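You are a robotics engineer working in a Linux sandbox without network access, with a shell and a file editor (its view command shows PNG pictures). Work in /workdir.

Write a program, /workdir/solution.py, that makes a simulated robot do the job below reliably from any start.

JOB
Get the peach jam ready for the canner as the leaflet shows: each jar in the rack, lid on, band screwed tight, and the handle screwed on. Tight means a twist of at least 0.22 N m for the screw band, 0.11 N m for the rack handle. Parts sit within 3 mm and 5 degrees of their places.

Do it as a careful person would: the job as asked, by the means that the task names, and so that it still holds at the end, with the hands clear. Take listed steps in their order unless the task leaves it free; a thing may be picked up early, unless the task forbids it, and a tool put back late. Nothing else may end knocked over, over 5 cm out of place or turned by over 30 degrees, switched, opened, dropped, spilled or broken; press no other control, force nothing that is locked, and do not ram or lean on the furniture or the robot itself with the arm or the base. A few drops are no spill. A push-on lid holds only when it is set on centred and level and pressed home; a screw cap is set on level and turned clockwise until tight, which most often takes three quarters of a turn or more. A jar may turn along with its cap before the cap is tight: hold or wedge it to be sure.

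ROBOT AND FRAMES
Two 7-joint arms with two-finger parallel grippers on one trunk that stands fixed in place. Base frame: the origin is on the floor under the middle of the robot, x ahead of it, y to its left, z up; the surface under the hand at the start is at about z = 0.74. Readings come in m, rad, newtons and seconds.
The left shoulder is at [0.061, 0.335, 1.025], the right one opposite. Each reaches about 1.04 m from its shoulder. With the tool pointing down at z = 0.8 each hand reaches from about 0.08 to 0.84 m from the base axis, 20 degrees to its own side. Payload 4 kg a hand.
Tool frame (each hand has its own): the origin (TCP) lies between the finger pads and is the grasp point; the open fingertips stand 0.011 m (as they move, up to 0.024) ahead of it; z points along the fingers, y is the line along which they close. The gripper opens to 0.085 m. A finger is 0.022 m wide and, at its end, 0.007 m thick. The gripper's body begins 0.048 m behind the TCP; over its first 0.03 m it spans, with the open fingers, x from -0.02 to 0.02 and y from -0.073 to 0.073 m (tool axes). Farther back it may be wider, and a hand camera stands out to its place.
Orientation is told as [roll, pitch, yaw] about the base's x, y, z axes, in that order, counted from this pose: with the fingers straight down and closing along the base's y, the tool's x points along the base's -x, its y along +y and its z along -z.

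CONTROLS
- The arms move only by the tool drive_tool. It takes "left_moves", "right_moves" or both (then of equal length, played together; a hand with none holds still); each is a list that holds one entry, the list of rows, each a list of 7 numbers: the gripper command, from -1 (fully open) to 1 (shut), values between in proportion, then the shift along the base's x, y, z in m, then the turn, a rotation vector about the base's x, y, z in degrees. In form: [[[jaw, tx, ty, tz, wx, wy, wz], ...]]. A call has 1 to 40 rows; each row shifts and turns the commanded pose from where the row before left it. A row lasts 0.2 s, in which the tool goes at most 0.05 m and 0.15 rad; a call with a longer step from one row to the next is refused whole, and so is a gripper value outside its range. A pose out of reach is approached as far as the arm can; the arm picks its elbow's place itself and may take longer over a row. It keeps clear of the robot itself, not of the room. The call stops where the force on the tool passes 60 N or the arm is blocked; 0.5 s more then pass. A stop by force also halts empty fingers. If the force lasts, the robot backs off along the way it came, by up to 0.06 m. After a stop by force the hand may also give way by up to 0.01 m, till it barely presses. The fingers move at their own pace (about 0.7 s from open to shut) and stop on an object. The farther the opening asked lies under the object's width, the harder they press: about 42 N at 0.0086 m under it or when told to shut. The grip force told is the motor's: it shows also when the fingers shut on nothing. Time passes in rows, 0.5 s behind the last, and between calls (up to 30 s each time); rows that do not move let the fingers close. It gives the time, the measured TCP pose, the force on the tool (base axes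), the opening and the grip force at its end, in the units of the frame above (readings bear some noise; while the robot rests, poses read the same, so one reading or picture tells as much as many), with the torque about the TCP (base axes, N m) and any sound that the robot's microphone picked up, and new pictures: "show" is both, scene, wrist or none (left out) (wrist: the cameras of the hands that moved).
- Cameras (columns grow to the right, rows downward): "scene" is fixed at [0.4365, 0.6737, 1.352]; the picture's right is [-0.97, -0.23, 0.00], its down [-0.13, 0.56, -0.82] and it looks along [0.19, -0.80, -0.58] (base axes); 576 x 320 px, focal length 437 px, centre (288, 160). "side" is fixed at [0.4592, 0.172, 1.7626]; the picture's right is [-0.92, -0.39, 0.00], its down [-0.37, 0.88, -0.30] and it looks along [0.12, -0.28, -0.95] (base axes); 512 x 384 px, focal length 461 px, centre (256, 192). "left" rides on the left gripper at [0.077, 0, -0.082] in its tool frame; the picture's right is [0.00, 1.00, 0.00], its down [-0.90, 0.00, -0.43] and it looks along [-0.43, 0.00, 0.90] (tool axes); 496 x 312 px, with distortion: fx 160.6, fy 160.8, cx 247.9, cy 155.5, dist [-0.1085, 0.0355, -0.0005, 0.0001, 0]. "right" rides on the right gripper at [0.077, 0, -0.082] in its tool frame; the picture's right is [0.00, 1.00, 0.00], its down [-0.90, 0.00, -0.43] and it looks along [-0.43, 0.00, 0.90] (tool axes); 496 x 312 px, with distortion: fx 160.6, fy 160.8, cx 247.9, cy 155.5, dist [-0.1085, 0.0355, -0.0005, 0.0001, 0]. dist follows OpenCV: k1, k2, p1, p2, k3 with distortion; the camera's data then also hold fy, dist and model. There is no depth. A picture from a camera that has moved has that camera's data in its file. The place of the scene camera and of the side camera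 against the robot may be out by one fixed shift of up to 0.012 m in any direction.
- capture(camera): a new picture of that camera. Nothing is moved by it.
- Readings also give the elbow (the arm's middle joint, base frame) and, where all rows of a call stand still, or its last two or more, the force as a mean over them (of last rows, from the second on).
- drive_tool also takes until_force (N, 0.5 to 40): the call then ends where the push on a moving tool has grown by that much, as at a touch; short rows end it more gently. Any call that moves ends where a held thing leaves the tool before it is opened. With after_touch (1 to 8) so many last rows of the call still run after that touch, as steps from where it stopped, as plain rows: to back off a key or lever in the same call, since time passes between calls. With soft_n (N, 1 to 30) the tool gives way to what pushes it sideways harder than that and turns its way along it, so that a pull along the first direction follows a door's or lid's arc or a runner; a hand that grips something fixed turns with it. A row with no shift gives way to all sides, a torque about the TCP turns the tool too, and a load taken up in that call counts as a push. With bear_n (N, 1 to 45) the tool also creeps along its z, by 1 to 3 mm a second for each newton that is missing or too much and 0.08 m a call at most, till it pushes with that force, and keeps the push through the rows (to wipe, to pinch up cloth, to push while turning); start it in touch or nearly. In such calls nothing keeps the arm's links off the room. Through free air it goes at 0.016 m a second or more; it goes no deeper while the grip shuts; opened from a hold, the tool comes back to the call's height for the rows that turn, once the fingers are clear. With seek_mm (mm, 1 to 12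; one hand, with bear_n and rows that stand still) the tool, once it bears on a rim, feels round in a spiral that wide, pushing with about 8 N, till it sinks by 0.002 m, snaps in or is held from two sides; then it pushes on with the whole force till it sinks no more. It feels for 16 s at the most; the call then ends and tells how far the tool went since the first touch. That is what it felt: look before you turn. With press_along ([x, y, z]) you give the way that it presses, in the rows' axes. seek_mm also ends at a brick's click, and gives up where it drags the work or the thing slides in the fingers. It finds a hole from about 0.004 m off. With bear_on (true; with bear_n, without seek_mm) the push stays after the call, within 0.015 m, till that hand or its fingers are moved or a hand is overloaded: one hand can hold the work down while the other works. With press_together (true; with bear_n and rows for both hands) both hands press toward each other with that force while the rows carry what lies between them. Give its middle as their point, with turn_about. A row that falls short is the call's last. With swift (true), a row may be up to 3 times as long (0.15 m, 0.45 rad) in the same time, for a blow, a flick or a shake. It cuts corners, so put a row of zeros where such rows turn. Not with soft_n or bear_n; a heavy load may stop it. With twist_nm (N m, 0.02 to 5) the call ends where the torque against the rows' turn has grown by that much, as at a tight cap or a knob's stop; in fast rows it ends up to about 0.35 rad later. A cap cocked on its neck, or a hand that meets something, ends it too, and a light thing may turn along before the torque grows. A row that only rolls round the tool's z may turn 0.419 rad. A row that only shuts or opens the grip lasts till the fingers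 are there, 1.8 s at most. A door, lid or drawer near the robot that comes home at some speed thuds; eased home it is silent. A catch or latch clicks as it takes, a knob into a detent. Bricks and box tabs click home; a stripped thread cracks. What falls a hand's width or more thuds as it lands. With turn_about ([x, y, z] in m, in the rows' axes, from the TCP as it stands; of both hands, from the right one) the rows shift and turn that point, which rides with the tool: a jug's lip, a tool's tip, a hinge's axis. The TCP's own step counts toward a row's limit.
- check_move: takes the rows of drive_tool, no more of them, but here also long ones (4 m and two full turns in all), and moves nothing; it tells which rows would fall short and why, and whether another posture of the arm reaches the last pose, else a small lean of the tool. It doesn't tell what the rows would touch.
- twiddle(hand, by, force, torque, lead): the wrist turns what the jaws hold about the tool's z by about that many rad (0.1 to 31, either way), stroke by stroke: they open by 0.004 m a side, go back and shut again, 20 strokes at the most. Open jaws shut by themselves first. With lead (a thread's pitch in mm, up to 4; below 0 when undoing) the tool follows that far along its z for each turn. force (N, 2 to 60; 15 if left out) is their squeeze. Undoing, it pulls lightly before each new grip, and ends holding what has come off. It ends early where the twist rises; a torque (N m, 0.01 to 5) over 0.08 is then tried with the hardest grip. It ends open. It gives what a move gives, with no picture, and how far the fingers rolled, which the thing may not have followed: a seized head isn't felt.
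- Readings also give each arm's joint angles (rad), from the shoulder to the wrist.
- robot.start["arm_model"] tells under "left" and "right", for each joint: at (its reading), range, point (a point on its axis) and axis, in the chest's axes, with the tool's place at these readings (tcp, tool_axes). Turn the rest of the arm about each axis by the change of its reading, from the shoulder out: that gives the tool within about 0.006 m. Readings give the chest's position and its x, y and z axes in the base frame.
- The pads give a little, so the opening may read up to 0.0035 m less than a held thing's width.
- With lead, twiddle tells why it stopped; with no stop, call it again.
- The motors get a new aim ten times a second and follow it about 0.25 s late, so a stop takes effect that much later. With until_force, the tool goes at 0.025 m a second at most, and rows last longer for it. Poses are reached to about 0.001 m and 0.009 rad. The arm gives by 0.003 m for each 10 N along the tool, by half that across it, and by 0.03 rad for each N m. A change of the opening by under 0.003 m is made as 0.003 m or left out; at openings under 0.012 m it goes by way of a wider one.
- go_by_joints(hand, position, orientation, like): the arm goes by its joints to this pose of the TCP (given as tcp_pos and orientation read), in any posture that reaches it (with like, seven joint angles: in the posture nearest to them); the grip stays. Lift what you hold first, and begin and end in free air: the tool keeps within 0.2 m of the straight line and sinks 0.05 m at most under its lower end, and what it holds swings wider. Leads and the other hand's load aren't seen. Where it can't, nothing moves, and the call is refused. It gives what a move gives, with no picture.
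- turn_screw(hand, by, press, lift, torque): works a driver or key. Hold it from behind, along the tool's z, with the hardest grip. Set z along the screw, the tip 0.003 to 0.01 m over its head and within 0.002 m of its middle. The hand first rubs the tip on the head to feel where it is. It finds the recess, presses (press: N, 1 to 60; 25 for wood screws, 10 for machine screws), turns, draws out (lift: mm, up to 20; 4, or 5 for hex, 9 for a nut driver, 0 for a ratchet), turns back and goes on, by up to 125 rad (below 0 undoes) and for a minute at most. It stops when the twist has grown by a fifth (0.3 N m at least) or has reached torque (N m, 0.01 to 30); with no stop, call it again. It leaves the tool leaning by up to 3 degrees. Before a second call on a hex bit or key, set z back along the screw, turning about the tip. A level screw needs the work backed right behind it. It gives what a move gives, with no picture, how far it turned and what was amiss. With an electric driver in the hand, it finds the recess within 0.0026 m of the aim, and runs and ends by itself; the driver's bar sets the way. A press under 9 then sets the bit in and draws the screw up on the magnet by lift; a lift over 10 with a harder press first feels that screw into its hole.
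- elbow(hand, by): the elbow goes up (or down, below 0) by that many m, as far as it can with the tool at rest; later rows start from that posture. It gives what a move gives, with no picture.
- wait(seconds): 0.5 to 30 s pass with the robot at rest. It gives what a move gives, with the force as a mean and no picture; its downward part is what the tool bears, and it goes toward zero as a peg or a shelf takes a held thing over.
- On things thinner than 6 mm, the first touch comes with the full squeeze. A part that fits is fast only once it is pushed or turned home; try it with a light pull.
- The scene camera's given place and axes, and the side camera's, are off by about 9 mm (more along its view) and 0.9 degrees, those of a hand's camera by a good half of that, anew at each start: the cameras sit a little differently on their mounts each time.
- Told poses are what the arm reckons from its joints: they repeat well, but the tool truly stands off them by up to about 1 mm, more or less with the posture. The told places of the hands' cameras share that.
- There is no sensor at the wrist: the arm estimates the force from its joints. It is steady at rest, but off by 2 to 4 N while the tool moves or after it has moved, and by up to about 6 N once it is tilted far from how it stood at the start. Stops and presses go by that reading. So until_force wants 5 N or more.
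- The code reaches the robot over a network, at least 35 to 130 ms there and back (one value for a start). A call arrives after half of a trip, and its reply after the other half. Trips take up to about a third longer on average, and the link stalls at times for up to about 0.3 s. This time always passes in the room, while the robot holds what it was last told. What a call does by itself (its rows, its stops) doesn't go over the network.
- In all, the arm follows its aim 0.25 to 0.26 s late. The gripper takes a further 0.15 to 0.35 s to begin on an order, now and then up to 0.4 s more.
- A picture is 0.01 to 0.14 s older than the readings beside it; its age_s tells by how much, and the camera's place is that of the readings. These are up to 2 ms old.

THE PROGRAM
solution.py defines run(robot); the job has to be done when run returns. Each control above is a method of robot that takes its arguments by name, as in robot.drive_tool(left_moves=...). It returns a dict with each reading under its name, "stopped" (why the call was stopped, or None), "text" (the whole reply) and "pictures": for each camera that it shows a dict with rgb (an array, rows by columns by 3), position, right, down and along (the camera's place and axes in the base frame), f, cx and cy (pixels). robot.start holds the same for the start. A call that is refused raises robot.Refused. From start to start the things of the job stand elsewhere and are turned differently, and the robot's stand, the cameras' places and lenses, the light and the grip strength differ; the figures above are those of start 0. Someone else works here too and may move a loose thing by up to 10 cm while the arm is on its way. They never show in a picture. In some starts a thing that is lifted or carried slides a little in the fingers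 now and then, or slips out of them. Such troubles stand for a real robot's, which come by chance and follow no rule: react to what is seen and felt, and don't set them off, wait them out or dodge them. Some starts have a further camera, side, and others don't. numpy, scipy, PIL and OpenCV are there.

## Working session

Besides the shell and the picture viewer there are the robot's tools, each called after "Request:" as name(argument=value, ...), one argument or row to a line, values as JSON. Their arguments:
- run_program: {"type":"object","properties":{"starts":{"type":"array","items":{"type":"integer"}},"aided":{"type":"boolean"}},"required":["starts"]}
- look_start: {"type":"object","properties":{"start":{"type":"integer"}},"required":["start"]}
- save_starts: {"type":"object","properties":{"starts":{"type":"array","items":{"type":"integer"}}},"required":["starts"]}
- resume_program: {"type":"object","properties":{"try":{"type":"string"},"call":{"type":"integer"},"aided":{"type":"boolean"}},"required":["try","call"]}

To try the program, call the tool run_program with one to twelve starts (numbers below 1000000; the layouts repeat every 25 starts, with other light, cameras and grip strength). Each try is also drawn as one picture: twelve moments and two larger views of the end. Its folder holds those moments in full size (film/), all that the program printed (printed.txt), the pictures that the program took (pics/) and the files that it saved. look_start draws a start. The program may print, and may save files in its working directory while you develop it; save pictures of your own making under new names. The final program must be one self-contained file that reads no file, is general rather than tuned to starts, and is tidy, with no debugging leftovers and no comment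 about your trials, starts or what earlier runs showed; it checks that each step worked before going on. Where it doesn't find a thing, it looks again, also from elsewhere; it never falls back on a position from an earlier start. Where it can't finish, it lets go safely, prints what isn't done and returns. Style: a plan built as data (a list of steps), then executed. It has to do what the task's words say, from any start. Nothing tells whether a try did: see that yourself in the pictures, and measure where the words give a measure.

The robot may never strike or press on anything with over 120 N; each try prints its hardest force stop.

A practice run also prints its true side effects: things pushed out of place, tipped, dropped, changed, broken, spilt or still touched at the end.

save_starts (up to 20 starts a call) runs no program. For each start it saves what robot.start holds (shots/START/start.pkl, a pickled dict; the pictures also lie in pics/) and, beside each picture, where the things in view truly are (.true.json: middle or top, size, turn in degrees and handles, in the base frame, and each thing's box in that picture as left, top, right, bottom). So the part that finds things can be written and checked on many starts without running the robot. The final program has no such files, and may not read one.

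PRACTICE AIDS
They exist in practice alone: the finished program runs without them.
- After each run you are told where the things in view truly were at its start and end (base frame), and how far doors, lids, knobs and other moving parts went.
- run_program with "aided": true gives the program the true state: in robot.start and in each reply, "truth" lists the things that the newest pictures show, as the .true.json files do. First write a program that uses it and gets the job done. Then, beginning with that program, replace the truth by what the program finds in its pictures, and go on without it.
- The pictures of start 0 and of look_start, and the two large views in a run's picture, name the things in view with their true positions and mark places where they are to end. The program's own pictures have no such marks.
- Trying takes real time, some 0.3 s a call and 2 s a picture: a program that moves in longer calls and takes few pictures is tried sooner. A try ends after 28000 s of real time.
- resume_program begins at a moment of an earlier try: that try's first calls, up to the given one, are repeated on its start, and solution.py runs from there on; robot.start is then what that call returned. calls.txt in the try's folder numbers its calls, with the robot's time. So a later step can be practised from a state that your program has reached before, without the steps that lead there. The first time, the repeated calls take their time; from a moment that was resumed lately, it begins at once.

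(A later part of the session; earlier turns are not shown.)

```bash
cd /workdir && cat src/20_arm.py src/40_bench.py src/60_run.py
```

```text
# ---------------------------------------------------------------------------
# The arms
# ---------------------------------------------------------------------------

ROWS_PER_CALL = 40
ROW_SHIFT = 0.04
CARRY_SHIFT = 0.02
ROW_TURN = 7.5
MIDDLE_YAW = 160.0
PRESS_DOWN = dict(bear_n=8.0, press_along=[0.0, 0.0, -1.0])
UPPER_ARM = 0.42
FOREARM = 0.314
ARM_LENGTH = 0.722


def between(start, goal, shift=ROW_SHIFT, turn=ROW_TURN):
    """Evenly spaced poses that lead from start to goal."""
    way, swing = goal.point - start.point, goal.angles - start.angles
    count = int(np.ceil(max(np.linalg.norm(way) / shift, np.linalg.norm(swing) / turn, 1.0)))
    return [Pose(start.point + way * k / count, *(start.angles + swing * k / count).tolist())
            for k in range(1, count + 1)]


def path_through(corners, shift):
    return [pose for start, goal in zip(corners, corners[1:]) for pose in between(start, goal, shift)]


class Link:
    """The robot's controls, with the newest of each reading."""

    def __init__(self, robot):
        self.robot = robot
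        self.readings = dict(robot.start)

    def call(self, control, **arguments):
        try:
            reply = getattr(self.robot, control)(**arguments)
        except self.robot.Refused as refusal:
            raise Trouble(f"{control} was refused: {refusal}") from refusal
        self.readings.update(reply)
        return reply


class Arm:
    def __init__(self, link, side):
        self.link, self.side = link, side
        self.sign = 1.0 if side == "left" else -1.0
        self.shoulder = np.array([0.061, 0.335 * self.sign, 1.025])
        self.home = Pose(np.array([0.47, 0.48 * self.sign, 0.96]), 170.0 * self.sign)
        self.yaws = [self.sign * yaw for yaw in range(-20, 331, 10)]
        self.winding = self.home.yaw
        self.opening = MAX_OPENING
        self.mount = np.zeros(6)
        self.cast = 0.0
        self.load = None
        self.load_width = 0.0
        self.taken_at = None

    def read(self, name):
        return np.array(self.link.readings[f"{self.side}_{name}"], dtype=float)

    @property
    def pose(self):
        axes = Rotation.from_euler("xyz", self.read("orientation")).as_matrix() @ FINGERS_DOWN
        return Pose.from_axes(self.read("tcp_pos"), axes, self.winding)

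    @property
    def width(self):
        return float(self.read("width"))

    def holds(self, width):
        """Whether something of this width keeps the fingers apart."""
        resisted = float(self.read("finger_force")) > 5.0 or self.width > self.opening + 0.002
        return resisted and abs(self.width - width) < 0.0035

    def check_load(self):
        if self.load and not self.holds(self.load_width):
            raise Trouble(f"the {self.load.kind.name} has slipped from the {self.side} hand")

    def points(self):
        """Points on the hand and on what it holds, in the tool's frame."""
        if self.load:
            return np.vstack([hand_points(self.load_width), self.load.points()])
        return hand_points(round(self.opening, 3))

    def twist_about(self, centre):
        """The torque on the tool about the vertical through centre."""
        return float(self.read("torque")[2] + np.cross(self.pose.point - centre, self.read("wrist_force"))[2])

    def winding_for(self, yaw):
        """The same yaw, wound so that it lies in the middle of the wrist's range."""
        return self.sign * MIDDLE_YAW + wrapped(yaw - self.sign * MIDDLE_YAW)

    def pose_with(self, point, x, z):
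        """The pose with these axes, wound so that it lies in the middle of the wrist's range."""
        return Pose.from_axes(point, np.column_stack([x, np.cross(z, x), z]), self.sign * MIDDLE_YAW)

    def overreach(self, pose):
        """How far the pose must be drawn level toward the shoulder (below 0: pushed away) to suit the arm."""
        wrist = pose.backed(WRIST_BEHIND).point - self.shoulder
        farthest = np.sqrt(max(ARM_LENGTH ** 2 - wrist[2] ** 2, 0.0))
        nearest = np.sqrt(max(UPPER_ARM ** 2 - (UPPER_ARM - wrist[2]) ** 2, 0.28 ** 2))
        out = np.hypot(wrist[0], wrist[1])
        return float(out - np.clip(out, nearest, farthest))

    def wrist_angle(self, pose):
        """About where the last joint stands at this pose, with the elbow up."""
        return 180.0 - self.sign * (pose.yaw - bearing(pose.backed(WRIST_BEHIND).point - self.shoulder))

    def wrist_bend(self, pose):
        """About the angle between the forearm and the tool at this pose, with the elbow up."""
        wrist = pose.backed(WRIST_BEHIND).point - self.shoulder
        span, out = np.linalg.norm(wrist), unit(wrist)
        along = (UPPER_ARM ** 2 - FOREARM ** 2 + span ** 2) / (2.0 * span)
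        elbow = out * along + unit(UP - out * out[2]) * np.sqrt(max(UPPER_ARM ** 2 - along ** 2, 0.0))
        return angle_between(wrist - elbow, pose.axes[:, 2])

    def reaches(self, *poses):
        return all(self.overreach(pose) == 0.0 and abs(self.wrist_angle(pose)) < 160.0
                   and self.wrist_bend(pose) < 105.0 for pose in poses)

    def within_reach(self, pose):
        return pose.shifted(-self.overreach(pose) * heading(bearing(pose.backed(WRIST_BEHIND).point - self.shoulder)))

    def call(self, control, about_yaw, **arguments):
        """Use a control that leaves the tool within half a turn of this yaw."""
        reply = self.link.call(control, **arguments)
        self.winding = about_yaw
        self.winding = self.pose.yaw
        return reply

    def drive(self, poses, **options):
        """Play the rows that lead from each of the poses to the next. Tells why they were stopped, if they were."""
        jaw = float(np.clip(1.0 - 2.0 * self.opening / MAX_OPENING, -1.0, 1.0))
        rows = [[jaw, *(b.point - a.point).tolist(),
                 *Rotation.from_matrix(b.axes @ a.axes.T).as_rotvec(degrees=True).tolist()]
                for a, b in zip(poses, poses[1:])]
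        yaws = [pose.yaw for pose in poses]
        options[f"{self.side}_moves"] = [rows]
        return self.call("drive_tool", (min(yaws) + max(yaws)) / 2, **options)["stopped"]

    def follow(self, poses, **options):
        """Lead the tool through the poses. Tells why it was stopped, if it was."""
        for first in range(0, len(poses), ROWS_PER_CALL):
            stopped = self.drive([self.pose, *poses[first:first + ROWS_PER_CALL]], **options)
            if stopped:
                return stopped
        return None

    def go(self, *goals):
        """Move through free air, by way of the goals."""
        stopped = self.follow(path_through([self.pose, *goals], CARRY_SHIFT if self.load else ROW_SHIFT))
        self.check_load()
        if stopped:
            raise Trouble(f"the {self.side} hand was stopped: {stopped}")

    def is_at(self, goal, shift, turn):
        pose = self.pose
        return np.linalg.norm(pose.point - goal.point) < shift and np.abs(pose.angles - goal.angles).max() < turn

    def go_exactly(self, goal):
        """Move through free air, and correct what is left between the tool and the goal."""
        for allowance in (1.0, 1.0, 1.0, 2.0, 3.0):
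            if self.is_at(goal, 0.0005 * allowance, 0.4 * allowance):
                return
            self.go(goal)
        if not self.is_at(goal, 0.003, 2.0):
            raise Trouble(f"the {self.side} hand does not get to its pose")

    def grip(self, opening):
        self.opening = opening
        self.drive([self.pose] * 2)

    def release(self):
        self.load = None
        self.grip(self.load_width + FINGER_ROOM)

    def feel(self, goal, beyond=0.0, force=6.0, pace=0.003):
        """Move slowly to the goal, or on beyond it, up to a touch. Tells how far short of it the tool ends."""
        way = unit(goal.point - self.pose.point)
        for _ in range(2):
            touched = self.follow(between(self.pose, goal.shifted(way * beyond), shift=pace), until_force=force)
            short = float((goal.point - self.pose.point) @ way)
            if not touched or short < 0.002:
                break
        return short

    def press(self, **options):
        """Bear down on what the tool touches."""
        self.drive([self.pose] * 7, **PRESS_DOWN, **options)


# ---------------------------------------------------------------------------
# Moving about and looking
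# ---------------------------------------------------------------------------

TRAVEL_ROOM = 0.012
LOOK_HEIGHT = 0.065
STRAIGHT_DOWN = -25.5
HOME_JOINTS = [-0.35, 0.4, 0.0, 1.65, 0.0, 1.1, 0.5]
RACK_SPOTS = ((0.62, 0.08), (0.7, 0.16), (0.52, 0.04))
SURVEY_SPOTS = ((0.52, 0.28), (0.72, 0.24), (0.62, 0.42), (0.48, 0.1), (0.8, 0.36), (0.66, 0.08), (0.48, 0.46))
CALIBRATION_VIEWS = ((180.0, -25.0, 0.17, 0.0), (125.0, -12.0, 0.2, 0.06), (150.0, -40.0, 0.22, -0.07),
                     (235.0, -15.0, 0.15, -0.03), (200.0, -35.0, 0.24, 0.1))


def looking_at(target, yaw, tilt, distance, aside=0.0):
    """The pose from which the hand's camera sees a target, so far to the right of its picture's middle."""
    return Pose.putting(CAMERA_PLACE + CAMERA_AXES @ [aside, -0.02, distance], target, yaw, tilt)


class Bench:
    """The two arms at the table, and what they know of it."""

    def __init__(self, robot):
        self.link = Link(robot)
        self.left, self.right = Arm(self.link, "left"), Arm(self.link, "right")
        self.scene = Scene()
        self.surveyed = False
        self.slot_in_work = None
        self.variation = 0.0    # how far the hand is turned from its usual way, so that a new attempt differs

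    def other(self, arm):
        return self.right if arm is self.left else self.left

    def arms_for(self, place):
        """Both arms, the nearer one first."""
        return sorted((self.left, self.right), key=lambda arm: apart(arm.shoulder, place))

    def arms_at_hand(self):
        """Both arms, first the one that is out over the table."""
        return sorted((self.left, self.right), key=lambda arm: -apart(arm.pose.point, arm.home.point))

    def route(self, arm, goal):
        """The corners of a way to the goal: up, across and down, as low as the things allow."""
        other = self.other(arm)
        solids = self.scene.solids() + self.scene.floors() + hand_solids(other.pose, other.width)
        start, points = arm.pose, arm.points()
        for height in np.arange(max(start.point[2], goal.point[2]), 1.2, 0.015):
            level = [start.raised_to(height), *between(start.raised_to(height), goal.raised_to(height))]
            level = [arm.within_reach(pose) for pose in level]
            if all(room_around(pose.to_base(points), solids, TRAVEL_ROOM) >= TRAVEL_ROOM for pose in level):
                return [*level, goal]
        raise Trouble(f"the {arm.side} hand has no free way")

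    def travel(self, arm, goal):
        arm.go(*self.route(arm, goal))
        if not arm.is_at(goal, 0.004, 2.5):
            arm.go_exactly(goal)

    def rest(self, arm):
        """Take the hand off to its own side, and the arm back to its usual posture."""
        if np.linalg.norm(arm.pose.point - arm.home.point) > 0.02:
            arm.go(*self.route(arm, arm.home))
        if np.abs(arm.read("joint angles") - HOME_JOINTS).max() > 0.9:
            self.unfold(arm)

    def unfold(self, arm):
        """Take the hand off to its own side, with the elbow up and the wrist unwound."""
        high = arm.home.raised(0.1)
        arm.go(arm.within_reach(arm.pose.raised_to(high.point[2])))
        arm.call("go_by_joints", high.yaw, hand=arm.side, position=high.point.tolist(),
                 orientation=[0.0, 0.0, float(np.radians(high.yaw))], like=HOME_JOINTS)
        arm.go(arm.home)

    def use(self, arm):
        self.rest(self.other(arm))
        return arm

    def look(self, arm):
        picture = self.link.call("capture", camera=arm.side)["pictures"][arm.side]
        return View(picture, arm.pose, arm.width, arm.mount, arm.cast)

    def look_from(self, arm, pose):
        """A picture from this pose, or from the nearest one over it that is free and in reach."""
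        solids = self.scene.solids() + self.scene.floors()
        pose = arm.within_reach(pose)
        while room_around(pose.to_base(arm.points()), solids, TRAVEL_ROOM) < TRAVEL_ROOM:
            pose = arm.within_reach(pose.raised(0.01))
        self.travel(arm, pose)
        return self.look(arm)

    def views_over(self, arm, target, distance):
        """Pictures from straight over a target, with the hand turned differently for each."""
        self.use(arm).opening = MAX_OPENING
        for yaw in (180.0, 135.0, 225.0):
            yield self.look_from(arm, looking_at(target, yaw * arm.sign, STRAIGHT_DOWN, distance))

    def overview(self, arm, spot):
        """A picture from high over a spot on the arm's own side."""
        arm.opening = MAX_OPENING
        place = np.array([spot[0], spot[1] * arm.sign, TABLE])
        tilt = float(np.interp(spot[0], [0.5, 0.72], [-8.0, STRAIGHT_DOWN]))
        return self.look_from(self.use(arm), looking_at(place, 180.0 * arm.sign + self.variation / 4.0, tilt, 0.32))

    def best_pose(self, arm, poses, opening, solids, near_yaw, least=0.003):
        """Of the poses that the arm reaches, the one with most room and least turning; or None."""
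        best, best_score = None, -np.inf
        for pose in poses:
            if arm.reaches(pose, pose.raised(LOOK_HEIGHT)) and clearance(pose, opening, self.scene.floors()) > 0.0005:
                room = min(clearance(pose.raised(up), opening, solids, 0.008) for up in (0.0, 0.02, 0.045))
                score = room * 1000.0 - abs(pose.yaw - near_yaw) / 50.0
                if room >= least and score > best_score:
                    best, best_score = pose, score
        return best

    def see_rack(self, view):
        rack = track_rack(view, self.scene.rack)
        if rack is None:
            raise Trouble("the rack is not where it was")
        self.scene.move_rack(rack)

    def find_rack(self):
        known = self.scene.rack
        for spot, arm in product(RACK_SPOTS, (self.left, self.right)):
            view = self.overview(arm, spot)
            rack = track_rack(view, known) if known else find_rack(view, view.middle(RACK_FLOOR), 0.25)
            if rack:
                return self.scene.move_rack(rack)
        raise Trouble("the rack is not to be seen")

    def calibrate(self, arm):
        """Learn how the hand's camera sits on its mount, from pictures of the rack's holes."""
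        self.use(arm).opening = MAX_OPENING
        views = [self.look_from(arm, looking_at(self.scene.rack.centre, yaw * arm.sign, tilt, distance, aside))
                 for yaw, tilt, distance, aside in CALIBRATION_VIEWS]
        arm.mount, rack = fit_mount(views, self.scene.rack)
        arm.cast += colour_cast(views, rack)
        self.scene.move_rack(rack)

    def find_board(self, views):
        """Find the board with the help of one more view, from straight above its likeliest place. Tells all views."""
        def likeliest(sightings):
            return max((entry for entry in sightings if self.scene.is_open_table(entry[0].centre, margin=0.08)),
                       key=lambda entry: entry[1], default=(None, 0.0))

        board, plainness = likeliest(map(see_board, views))
        if board:
            arm = self.arms_for(board.centre)[0]
            views = [*views, self.overview(arm, (board.centre[0] - 0.02, board.centre[1] * arm.sign))]
            board, plainness = likeliest([(board, plainness), see_board(views[-1])])
        if plainness > 0.74:
            self.scene.board = board
        return views

    def survey(self):
        """Look the table over from above, and from more places for as long as parts are missing."""
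        scene, arms, self.surveyed = self.scene, self.arms_at_hand(), True
        views = [self.overview(arm, spot) for arm in arms for spot in SURVEY_SPOTS[:2]]
        scene.leaflet = scene.leaflet or find_leaflet(views, scene.rack)
        views = self.find_board(views)
        sightings = [sighting for view in views for sighting in see_loose(view, scene, view.middle(TABLE), 0.32)]
        for spot in SURVEY_SPOTS[2:]:
            take_stock(sightings, scene, least=0.7)
            if not any(scene.missing(kind) for kind in (JAR, LID, BAND, HANDLE)):
                return
            for arm in self.arms_at_hand():
                views.append(self.overview(arm, spot))
                sightings += see_loose(views[-1], scene, views[-1].middle(TABLE), 0.32)
        take_stock(sightings + see_toppled_jars(views, scene), scene, least=0.58)

    def note_neighbours(self, view, part):
        """Bring the places of the parts round this one up to date, and take note of any that are new here."""
        scene = self.scene
        for seen, plainness in see_loose(view, scene, part.foot, 0.11):
            known = scene.loose_near(seen)
            if plainness > 0.72 and not known:
                scene.strays.append(seen)
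            elif plainness > 0.72 and known != [part] and len(known) == 1 and known[0].kind is seen.kind:
                known[0].foot, known[0].axis = seen.foot, seen.axis


# ---------------------------------------------------------------------------
# The plan
# ---------------------------------------------------------------------------

VARIATIONS = (0.0, 0.0, 60.0, -60.0, 110.0, -110.0, 30.0, -30.0)    # one for each attempt at a step
SLOTS = (0, 3, 1, 2)
JAR_SLOTS = (3, 2, 0, 1)    # those farthest from the tray first, so that no jar passes over another
SLOT_NAMES = ("far left", "near left", "near right", "far right")


@dataclass
class Step:
    text: str
    action: object
    arguments: tuple = ()


def make_plan(job):
    arms = (job.left, job.right)
    plan = [Step(f"take the {arm.side} hand aside", job.unfold, (arm,)) for arm in arms]
    plan += [Step("find the rack", job.find_rack)]
    plan += [Step(f"check the {arm.side} hand's camera", job.calibrate, (arm,)) for arm in arms]
    plan += [Step("find the parts", job.survey), Step("draw the rack within reach", job.draw_rack)]
    plan += [Step(f"set the {SLOT_NAMES[slot]} jar in the rack", job.place_jar, (slot,)) for slot in JAR_SLOTS]
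    plan += [Step(f"set the {SLOT_NAMES[slot]} lid on its jar", job.fill, (slot, LID)) for slot in SLOTS]
    for slot in SLOTS:
        plan += [Step(f"set the {SLOT_NAMES[slot]} band on its jar", job.fill, (slot, BAND)),
                 Step(f"screw the {SLOT_NAMES[slot]} band down", job.run_down, (slot,))]
    plan += [Step("lay the handle ready", job.ready_handle)]
    plan += [Step(f"tighten the {SLOT_NAMES[slot]} band", job.tighten, (slot,)) for slot in (3, 2, 1, 0)]
    return plan + [Step("screw the handle on", job.screw_handle)]


def carry_out(job, step):
    """Do a step; where it goes wrong, look the table over anew and try again. Tells whether it is done."""
    for attempt, variation in enumerate(VARIATIONS):
        job.variation = variation
        try:
            if attempt:
                job.recover()
            step.action(*step.arguments)
            return True
        except (Trouble, ValueError) as trouble:
            print(f"Trouble in '{step.text}': {trouble}.")
    return False


def run(robot):
    job = Job(robot)
    plan = make_plan(job)
    while plan and carry_out(job, plan[0]):
        plan.pop(0)
    try:
        job.finish()
    except Trouble as trouble:
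        print(f"The hands are not back at the sides: {trouble}.")
    print("Not done: " + "; ".join(step.text for step in plan) + "." if plan else "The jars are ready for the canner.")
```

```bash
cd /workdir && cat src/50_steps.py src/52_bands.py
```

```text
# ---------------------------------------------------------------------------
# Bringing jars, lids and bands to their places
# ---------------------------------------------------------------------------

LAYERS = (JAR, LID, BAND)
TILTS = (0.0, -9.0, -17.0, -24.0, -30.0, -36.0)
EASY_REACH = 0.63
RACK_PULL = 0.036
LIFT = 0.035
WELL_SET = {JAR: 0.0045, LID: 0.0035, BAND: 0.007}
SIDE_SLIP = {JAR: 0.0007, LID: 0.0015, BAND: 0.003}    # how far a held part is likely to slide sideways
AIMS = ((0.0, 0.0), (0.0, 0.0), (0.0, 0.0013), (0.0, -0.0013), (-0.0013, 0.0), (0.0013, 0.0))
LOOKOUTS = ((0.065, 0.0), (0.08, 25.0), (0.08, -25.0))    # how far beside a seat, and how far round it


def corner_drop(tilt):
    """How far a fingertip's lower corner hangs under its middle."""
    return FINGER_HALF_WIDTH * np.sin(np.radians(abs(tilt)))


def grasp_of(part, yaw, tilt, floor=TABLE):
    """The pose in which the fingers take an upright part by its sides."""
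    place = part.along(part.kind.grip_height)
    tips = at_height(place, max(place[2], floor + 0.0015 + corner_drop(tilt)))
    return Pose.putting([0.0, 0.0, tips_ahead(part.kind.width)], tips, yaw, tilt)


class Stacking(Bench):

    def pick_pose(self, arm, part, tilt, least):
        """The best pose with this tilt in which the fingers stand round an upright part; or None."""
        scene = self.scene
        poses = [grasp_of(part, yaw, tilt, scene.floor_at(part.foot)) for yaw in arm.yaws]
        poses = [pose for pose in poses if abs(pose.axes[:, 1] @ part.axis) < 0.06]
        under = [stack[-1] for stack in scene.stacks if stack and apart(stack[-1].foot, part.foot) < 0.015]
        near_yaw = 180.0 * arm.sign + self.variation if self.variation else arm.pose.yaw
        return self.best_pose(arm, poses, part.kind.opening, scene.solids(but=[part, *under]), near_yaw, least)

    def seat_of(self, kind, slot):
        stack = self.scene.stacks[slot]
        return at_height(stack[-1].foot if stack else self.scene.rack.ring(slot), kind.seat)

    def place_pose(self, arm, held, slot, near_yaw, least, spare):
        """The best pose that sets a held part in its place, in reach even if it tips by spare degrees; or None."""
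        poses = [held.upright_at(self.seat_of(held.kind, slot), yaw) for yaw in arm.yaws]
        poses = [pose for pose in poses if arm.reaches(pose.tipped(spare).raised(LOOK_HEIGHT))]
        solids = self.scene.solids(but=self.scene.stacks[slot])
        return self.best_pose(arm, poses, held.kind.opening, solids, near_yaw, least)

    def plan_fetch(self, parts, slot):
        """An arm, one of the parts and a grasp of it, with which the part can also be set in its place."""
        for (least, spare), part in product(((0.004, 3.0), (0.0015, 2.0), (0.0015, 0.0)), parts):
            for arm, tilt in product(self.arms_for(part.foot), TILTS):
                pose = self.pick_pose(arm, part, tilt, least)
                if pose and self.place_pose(arm, part.in_tool(pose), slot, pose.yaw, least, spare):
                    return arm, part, pose
        raise Trouble(f"no hand can bring a {parts[0].kind.name} to its place")

    @staticmethod
    def reach_round(arm, part, start, pose):
        """Bring the open fingers round a part, from start to pose."""
        arm.go_exactly(start)
        if arm.feel(pose, pace=0.004) > 0.003:
            raise Trouble(f"the fingers met something on their way round the {part.kind.name}")

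    @staticmethod
    def close_on(arm, kind, width=None, firmly=False):
        width = width or kind.width
        arm.grip(0.0 if firmly else width - kind.squeeze)
        if not arm.holds(width):
            raise Trouble(f"the fingers did not close on the {kind.name}")

    def take_hold(self, arm, part, width):
        """Shut the fingers on a part, which centres it between them."""
        self.close_on(arm, part.kind, width)
        arm.taken_at, arm.load, arm.load_width = arm.pose, part.in_tool(arm.pose), width
        if abs(arm.load.axis[1]) < 0.5:
            arm.load.foot[1] = arm.load.axis[1] = 0.0

    def take(self, arm, part, width):
        self.take_hold(arm, part, width)
        self.scene.loose.remove(part)
        arm.go(arm.pose.raised(LIFT))

    def draw_rack(self):
        """Draw a far rack a little nearer by its stud, so that both hands get round it."""
        scene = self.scene
        pull = np.array([-min(scene.rack.centre[0] - EASY_REACH, RACK_PULL), 0.0, 0.0])
        loose = np.vstack([part.points() for part in scene.loose] + [UP])
        while pull[0] < 0.0 and Rack(scene.rack.centre + pull, 0.0).disc().gap(loose) < 0.004:
            pull[0] += 0.005
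        if pull[0] > -0.008:
            return
        stud = Part(STUD, at_height(scene.rack.centre, STUD.seat))
        grasps = ((arm, self.pick_pose(arm, stud, tilt, 0.002)) for arm in self.arms_for(stud.foot) for tilt in TILTS)
        arm, pose = next(((arm, pose) for arm, pose in grasps if pose), (None, None))
        if arm is None:
            raise Trouble("no hand gets at the rack's stud")
        self.use(arm).opening = MAX_OPENING
        self.see_rack(self.look_from(arm, pose.raised(LOOK_HEIGHT)))
        pose = pose.shifted(at_height(scene.rack.centre - stud.foot, 0.0))
        arm.opening = STUD.opening
        self.reach_round(arm, stud, pose.raised(0.02), pose)
        self.close_on(arm, STUD)
        arm.follow(between(arm.pose, pose.shifted(pull), shift=0.008))
        arm.grip(STUD.opening)
        scene.move_rack(Rack(scene.rack.centre + pull, scene.rack.yaw))
        arm.go(arm.pose.raised(LOOK_HEIGHT))
        arm.grip(MAX_OPENING)
        self.see_rack(self.look(arm))

    def see_part(self, arm, part, pose):
        """Measure a loose part from this pose over it, or else from another side."""
        self.use(arm).opening = part.kind.opening
        for turn in (0.0, np.copysign(50.0, arm.sign * MIDDLE_YAW - pose.yaw)):
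            view = self.look_from(arm, pose.turned(float(turn), part.foot))
            seen = measure(view, part, within=0.012)
            if seen:
                part.shift_under(seen)
                return self.note_neighbours(view, part)
        raise Trouble(f"the {part.kind.name} is not where it was")

    def pick(self, kind, slot):
        """Take up a part of this kind. Tells which arm has it."""
        parts = [part for part in self.scene.parts(kind) if part not in self.scene.toppled()]
        parts.sort(key=lambda part: (self.scene.is_open_table(part.foot),
                                     apart(part.foot, self.seat_of(JAR, slot)) if kind is JAR else part.foot[0]))
        if not parts:
            raise Trouble(f"no upright {kind.name} is to be seen")
        arm, part, pose = self.plan_fetch(parts, slot)
        for _ in range(3):
            looker, expected = arm, part.foot
            self.see_part(arm, part, pose.raised(LOOK_HEIGHT))
            arm, part, pose = self.plan_fetch([part], slot)
            if arm is looker and apart(expected, part.foot) < 0.005:
                break
        self.use(arm).opening = kind.opening
        over = pose.raised(part.top[2] + 0.012 - part.foot[2] - max(kind.grip_height, 0.0))
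        if abs(pose.yaw - arm.pose.yaw) > 15.0 or apart(pose.point, arm.pose.point) > 0.01:
            self.travel(arm, over)
        self.reach_round(arm, part, over, pose)
        seen = measure_freely(self.look(arm), part, leeway=0.005)
        if seen is None or apart(seen.top, part.top) > 0.006:
            raise Trouble(f"the {kind.name} is not between the fingers")
        part.shift_under(seen)
        self.take(arm, part, kind.width)
        return arm

    def lookouts(self, arm, slot, pose):
        """Poses from which to see the seat of the load. A jar, being glass, is kept low and on its straight way."""
        kind, seat = arm.load.kind, self.seat_of(JAR, slot)
        if kind is JAR:
            yield pose.shifted(0.1 * heading(bearing(arm.pose.point - pose.point))).raised(RING_TOP + 0.014 - kind.seat)
        for aside, turn in LOOKOUTS:
            yield pose.shifted(aside * heading(pose.yaw)).raised(JAR_TOP + 0.025 - kind.seat).turned(turn, seat)

    def see_seat(self, arm, slot, lookout):
        """Look past the held part at what it is to stand on. Tells whether that was seen."""
        stack, view = self.scene.stacks[slot], self.look_from(arm, lookout)
        view.hide([arm.load.in_base(view.pose)])
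        rack = track_rack(view, self.scene.rack)
        if rack:
            self.scene.move_rack(rack)
        under = measure(view, stack[-1], within=0.006) if stack else None
        for part in stack if under else ():
            part.foot = at_height(under.foot, part.foot[2])
        return bool(under if stack else rack)

    def line_up(self, arm, seat, yaw, gap):
        """Hold the load level over its seat and look whether it has slid. Tells the pose that seats it."""
        pose = arm.load.upright_at(seat, yaw)
        for _ in range(3):
            arm.go_exactly(pose.raised(gap))
            seen = measure_freely(self.look(arm), arm.load.in_base(arm.pose), SIDE_SLIP[arm.load.kind])
            arm.load = seen.in_tool(arm.pose) if seen else arm.load
            before, pose = pose, arm.load.upright_at(seat, yaw)
            if np.linalg.norm(pose.point - before.point) < 0.0015 and np.abs(pose.angles - before.angles).max() < 3.0:
                break
        arm.go_exactly(pose.raised(gap - 0.003))
        return pose

    def lower(self, arm, seat, pose):
        """Bring the load down onto its seat. Tells whether it sits there."""
        kind = arm.load.kind
        short = arm.feel(pose, beyond=0.005, force=5.0, pace=0.003)
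        if kind is BAND:
            arm.press()
            short = arm.pose.point[2] - pose.point[2]
        arm.check_load()
        if kind is JAR:
            return short < (RING_TOP - RACK_FLOOR) / 2
        seen = measure_freely(self.look(arm), Part(kind, seat), leeway=0.003)
        if -0.002 < short < 0.0015:
            return seen is None or seen.lean < 6.0
        return seen is not None and seen.lean < 6.0 and np.linalg.norm(seen.foot - seat) < 0.0018

    def seat_load(self, arm, seat, yaw, gap):
        """Lower the load from a gap over its seat, aiming a little differently each time, till it sits."""
        aims = (seat + spin(yaw) @ [*aim, 0.0] for aim in AIMS)
        return any(self.lower(arm, seat, self.line_up(arm, aim, yaw, gap)) for aim in aims)

    def bring_to_seat(self, arm, slot, pose):
        """Measure the seat and lower the load onto it, after a new look each time, till it sits. Tells the seat.

        A lid cannot jam, so it is left there even in doubt: the look that follows tells whether it sits.
        """
        kind, stack = arm.load.kind, self.scene.stacks[slot]
        gap = (stack[-1].top[2] if stack else RING_TOP) + 0.01 - kind.seat
        for lookout in self.lookouts(arm, slot, pose):
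            if self.see_seat(arm, slot, lookout):
                seat = self.seat_of(kind, slot)
                self.travel(arm, arm.load.upright_at(seat, pose.yaw).raised(gap + 0.004))
                if self.seat_load(arm, seat, pose.yaw, gap) or kind is LID:
                    return seat
        raise Trouble(f"the {kind.name} finds no seat on the {stack[-1].kind.name if stack else 'rack'}")

    def set_down(self, arm, slot):
        kind, stack = arm.load.kind, self.scene.stacks[slot]
        pose = (self.place_pose(arm, arm.load, slot, arm.pose.yaw, least=0.0035, spare=5.0)
                or self.place_pose(arm, arm.load, slot, arm.pose.yaw, least=0.0005, spare=0.0))
        if pose is None:
            raise Trouble(f"there is no room to set the {kind.name} down")
        seat = self.bring_to_seat(arm, slot, pose)
        arm.release()
        views = [self.look(arm)]
        arm.go(arm.pose.raised(LOOK_HEIGHT))
        views.append(self.look(arm))
        seen = next(filter(None, (measure(view, Part(kind, seat), within=WELL_SET[kind]) for view in views)), None)
        if seen is None:
            raise Trouble(f"the {kind.name} does not sit in its place")
        stack.append(seen)

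    def find_cocked_band(self, arm, lid):
        views = [self.look_from(arm, looking_at(lid.top, yaw * arm.sign, 0.0, 0.17)) for yaw in (90.0, 180.0, 270.0)]
        return see_cocked_band(views, lid)

    def review(self, slot):
        """Look what stands in a place of the rack after a mishap there: a part may have come off or dropped in.

        A jar that has dropped in counts as loose: from above it looks the same when it is caught on its ring.
        """
        scene, stack = self.scene, self.scene.stacks[slot]
        arm = self.use(self.arms_for(scene.rack.ring(slot))[0])
        arm.opening = MAX_OPENING
        views = [self.look_from(arm, looking_at(self.seat_of(LID, slot), yaw * arm.sign, STRAIGHT_DOWN, 0.17))
                 for yaw in (190.0, 130.0)]
        likely = stack + [Part(kind, self.seat_of(kind, slot)) for kind in LAYERS[len(stack):len(stack) + 1]]
        sightings = [(view, measure(view, part, within=0.02)) for view, part in product(views, likely)]
        sightings = [(view, seen) for view, seen in sightings if seen]
        scene.loose = [part for part in scene.loose if apart(part.foot, scene.rack.ring(slot)) > 0.025]
        cocked = len(stack) > 1 and self.find_cocked_band(arm, stack[1])
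        if cocked:
            scene.loose.append(cocked)
            del stack[2:]
            return
        if not sightings:
            del stack[1:]
            return
        uppermost = max(sightings, key=lambda sighting: fit_upright(*sighting)[1])[1]
        in_place = stack and apart(uppermost.foot, self.seat_of(uppermost.kind, slot)) < WELL_SET[uppermost.kind]
        del stack[LAYERS.index(uppermost.kind):]
        (stack if in_place else scene.loose).append(uppermost)

    def fill(self, slot, kind):
        """Build the stack in this place of the rack up to a part of this kind."""
        stack, self.slot_in_work = self.scene.stacks[slot], slot
        while len(stack) <= LAYERS.index(kind):
            self.set_down(self.pick(LAYERS[len(stack)], slot), slot)


# ---------------------------------------------------------------------------
# Screwing the bands on
# ---------------------------------------------------------------------------

BAND_TRAVEL = 0.007
RUN_DOWN_TURN = 660.0
BAND_TWISTS = (0.4, 0.4, 0.36, 0.33, 0.3, 0.3)    # N m to be felt, stroke by stroke
LOOSE_TWIST = 0.12
HOLD_HEIGHT = RACK_FLOOR + 0.0415
ARM_GIVE = 1.72    # degrees for each N m


def band_grasp(band, yaw, tilt):
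    return grasp_of(band, yaw, tilt).raised(corner_drop(tilt))


def lowered(band, depth):
    """The band after it has gone so far down its thread."""
    return Part(BAND, at_height(band.foot, BAND.seat - depth))


class Banding(Stacking):

    def plan_strokes(self, slot):
        """The arm, tilt and first and last yaw of a long stroke that turns this band."""
        stack = self.scene.stacks[slot]
        band, solids = lowered(stack[-1], BAND_TRAVEL), self.scene.solids(but=stack)
        options = []
        for arm, tilt in product(self.arms_at_hand(), TILTS[:4]):
            run = []
            for yaw in sorted(arm.yaws, reverse=True):
                pose = band_grasp(band, yaw, tilt)
                free = arm.reaches(pose.raised(0.03)) and clearance(pose, BAND.opening, solids) > 0.004
                run = [*run, yaw][-23:] if free else []
                if len(run) > 3:
                    merit = len(run) + tilt / 6.0 - abs(abs(np.mean(run)) - 170.0) / 100.0
                    options.append((merit, arm, tilt, run[0], run[-1]))
        if not options:
            raise Trouble("no hand can turn the band")
        return max(options, key=lambda option: option[0])[1:]

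    def see_band(self, arm, band, pose):
        """Measure where a band sits on its jar, and whether it has gone down its thread."""
        view = self.look_from(arm, pose.raised(0.03))
        fits = [fit_upright(view, measure(view, guess, within=0.008) or guess)
                for guess in (lowered(band, 0.0), lowered(band, BAND_TRAVEL))]
        seen, fit = max(fits, key=lambda entry: entry[1] - 20.0 * apart(entry[0].foot, band.foot))
        if not is_there(view, seen, fit):
            raise Trouble("the band is not to be seen on its jar")
        band.foot = seen.foot

    def reach_band(self, arm, band, yaw, tilt, look_yaw):
        """Measure a band on its jar and bring the open fingers round it."""
        self.use(arm).opening = BAND.opening
        self.see_band(arm, band, band_grasp(band, look_yaw, tilt))
        pose = band_grasp(band, yaw, tilt)
        self.travel(arm, pose.raised(0.025))
        self.reach_round(arm, band, pose.raised(0.02), pose)

    def run_down(self, slot):
        """Turn the band down its thread, pressing on it so that the jar stays still."""
        self.fill(slot, BAND)
        band = self.scene.stacks[slot][-1]
        arm, tilt, first, last = self.plan_strokes(slot)
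        self.reach_band(arm, band, first, tilt, (first + last) / 2)
        strokes = int(np.ceil(RUN_DOWN_TURN / (first - last)))
        turns = np.linspace(0.0, -RUN_DOWN_TURN / strokes, int(RUN_DOWN_TURN / strokes / ROW_TURN) + 2).tolist()
        for stroke in range(1, strokes + 1):
            sweep = [band_grasp(band, first + turn, tilt) for turn in turns]
            if stroke > 1:
                arm.go(*reversed(sweep))
                arm.go_exactly(sweep[0])
            self.close_on(arm, BAND)
            stopped = arm.drive(sweep[:1] * 4 + sweep, **PRESS_DOWN)
            arm.grip(BAND.opening)
            if stopped:
                raise Trouble(f"turning the band was stopped: {stopped}")
            depth = min(1.2 * stroke / strokes, 1.0) * BAND_TRAVEL
            band.foot = lowered(band, max(depth, BAND.seat - band.foot[2])).foot
        arm.go(arm.pose.raised(0.03))
        self.see_band(arm, band, band_grasp(band, first + turns[-1], tilt))
        if band.foot[2] > BAND.seat - BAND_TRAVEL / 2:
            self.reseat(slot)
            raise Trouble("the band has not gone down its thread")
        self.slot_in_work = None

    def reseat(self, slot):
        """Lift a band that seems to have missed its thread, and set it on anew.

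        It is lifted so little that the jar stays in its ring, should it come along.
        """
        _, lid, band = self.scene.stacks[slot]
        arm, tilt, first, last = self.plan_strokes(slot)
        yaw = (first + last) / 2
        self.reach_band(arm, band, yaw, tilt, yaw)
        self.take_hold(arm, band, BAND.width)
        depth = BAND.seat - band.foot[2]
        band.foot = at_height((band if depth > BAND_TRAVEL / 2 else lid).foot, BAND.seat)
        self.seat_load(arm, band.foot, yaw, 0.016 - depth)
        arm.release()
        arm.go(arm.pose.raised(0.03))

    def plan_tightening(self, slot):
        """An arm and its pose to hold the jar from the side, and the other arm's pose to turn the band."""
        stack = self.scene.stacks[slot]
        band = stack[-1]
        solids = self.scene.solids(but=stack) + self.scene.floors()
        holds = []
        for holder, side, tilt in product((self.left, self.right), range(42, 139, 6), (44.0, 48.0, 52.0, 56.0)):
            place = at_height(band.foot, HOLD_HEIGHT) + 0.001 * heading(side * holder.sign)
            corner = [-FINGER_HALF_WIDTH, 0.0, tips_ahead(JAR.width)]
            hold = Pose.putting(corner, place, (side + 180.0) * holder.sign, tilt)
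            if holder.reaches(hold, hold.backed(0.05)):
                holds.append((clearance(hold, 0.066, solids, 0.008), holder, hold))
        most, best = 0.001, None
        for hold_room, holder, hold in sorted(holds, key=lambda entry: -entry[0]):
            if hold_room <= most:
                break
            turner, around = self.other(holder), solids + hand_solids(hold, JAR.width)
            for aside, tilt in product((0.0, -10.0, 10.0, -20.0, 20.0), (30.0, 36.0, 24.0, 42.0)):
                yaw = turner.winding_for(hold.yaw + 180.0 + aside)
                ends = [band_grasp(band, yaw + end, tilt) for end in (8.0, -8.0)]
                if turner.reaches(*ends, ends[0].backed(0.05)):
                    room = min(clearance(end, 0.066, around, hold_room) for end in ends)
                    if room > most:
                        most, best = room, (holder, hold, ends[0])
        if best is None:
            raise Trouble("the two hands have no room round the jar")
        return best

    def confirm_band(self, band):
        """Measure a band anew, in case the rack has been moved."""
        arm = self.arms_for(band.foot)[0]
        for view in self.views_over(arm, band.top, 0.17):
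            seen = measure(view, band, within=0.008)
            if seen:
                band.foot = seen.foot
                return self.rest(arm)
        raise Trouble("the band is not where it was")

    def tighten(self, slot):
        """One hand holds the jar and feels the twist, while the other one turns the band."""
        if len(self.scene.stacks[slot]) < len(LAYERS):
            self.run_down(slot)
        jar, _, band = self.scene.stacks[slot]
        self.confirm_band(band)
        holder, hold, grasp = self.plan_tightening(slot)
        turner = self.other(holder)
        holder.opening = turner.opening = 0.066
        self.travel(self.use(holder), hold.backed(0.05))
        self.reach_round(holder, jar, hold.backed(0.035), hold)
        self.close_on(holder, JAR, firmly=True)
        self.travel(turner, grasp.backed(0.05))
        self.reach_round(turner, band, grasp.backed(0.022), grasp)
        for needed in BAND_TWISTS:
            felt = self.twist(turner, holder, band.foot, needed)
            turner.grip(0.066)
            if not LOOSE_TWIST < felt < needed:
                break
            turner.go_exactly(grasp)
        turner.go(turner.pose.backed(0.05))
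        holder.grip(0.066)
        holder.go(holder.pose.backed(0.05))
        self.rest(turner)
        self.rest(holder)
        if felt <= LOOSE_TWIST:
            self.reseat(slot)
            self.run_down(slot)
        if felt < needed:
            raise Trouble("the band is not tight yet")

    def twist(self, turner, holder, centre, needed):
        """One short stroke, step by step up to the needed twist. Tells the most that was felt twice running."""
        def strain():
            return (holder.twist_about(centre) + holder.pose.yaw / ARM_GIVE) / 2

        turner.drive([turner.pose] * 4)
        slack, felt, pose = strain(), [0.0], turner.pose
        self.close_on(turner, BAND, firmly=True)
        while len(felt) <= 8 and min(felt[-2:]) < needed:
            before, pose = pose, pose.turned(-2.0, centre)
            turner.drive([before, pose, pose, pose])
            felt.append(slack - strain())
        return max(map(min, felt, felt[1:]))
```

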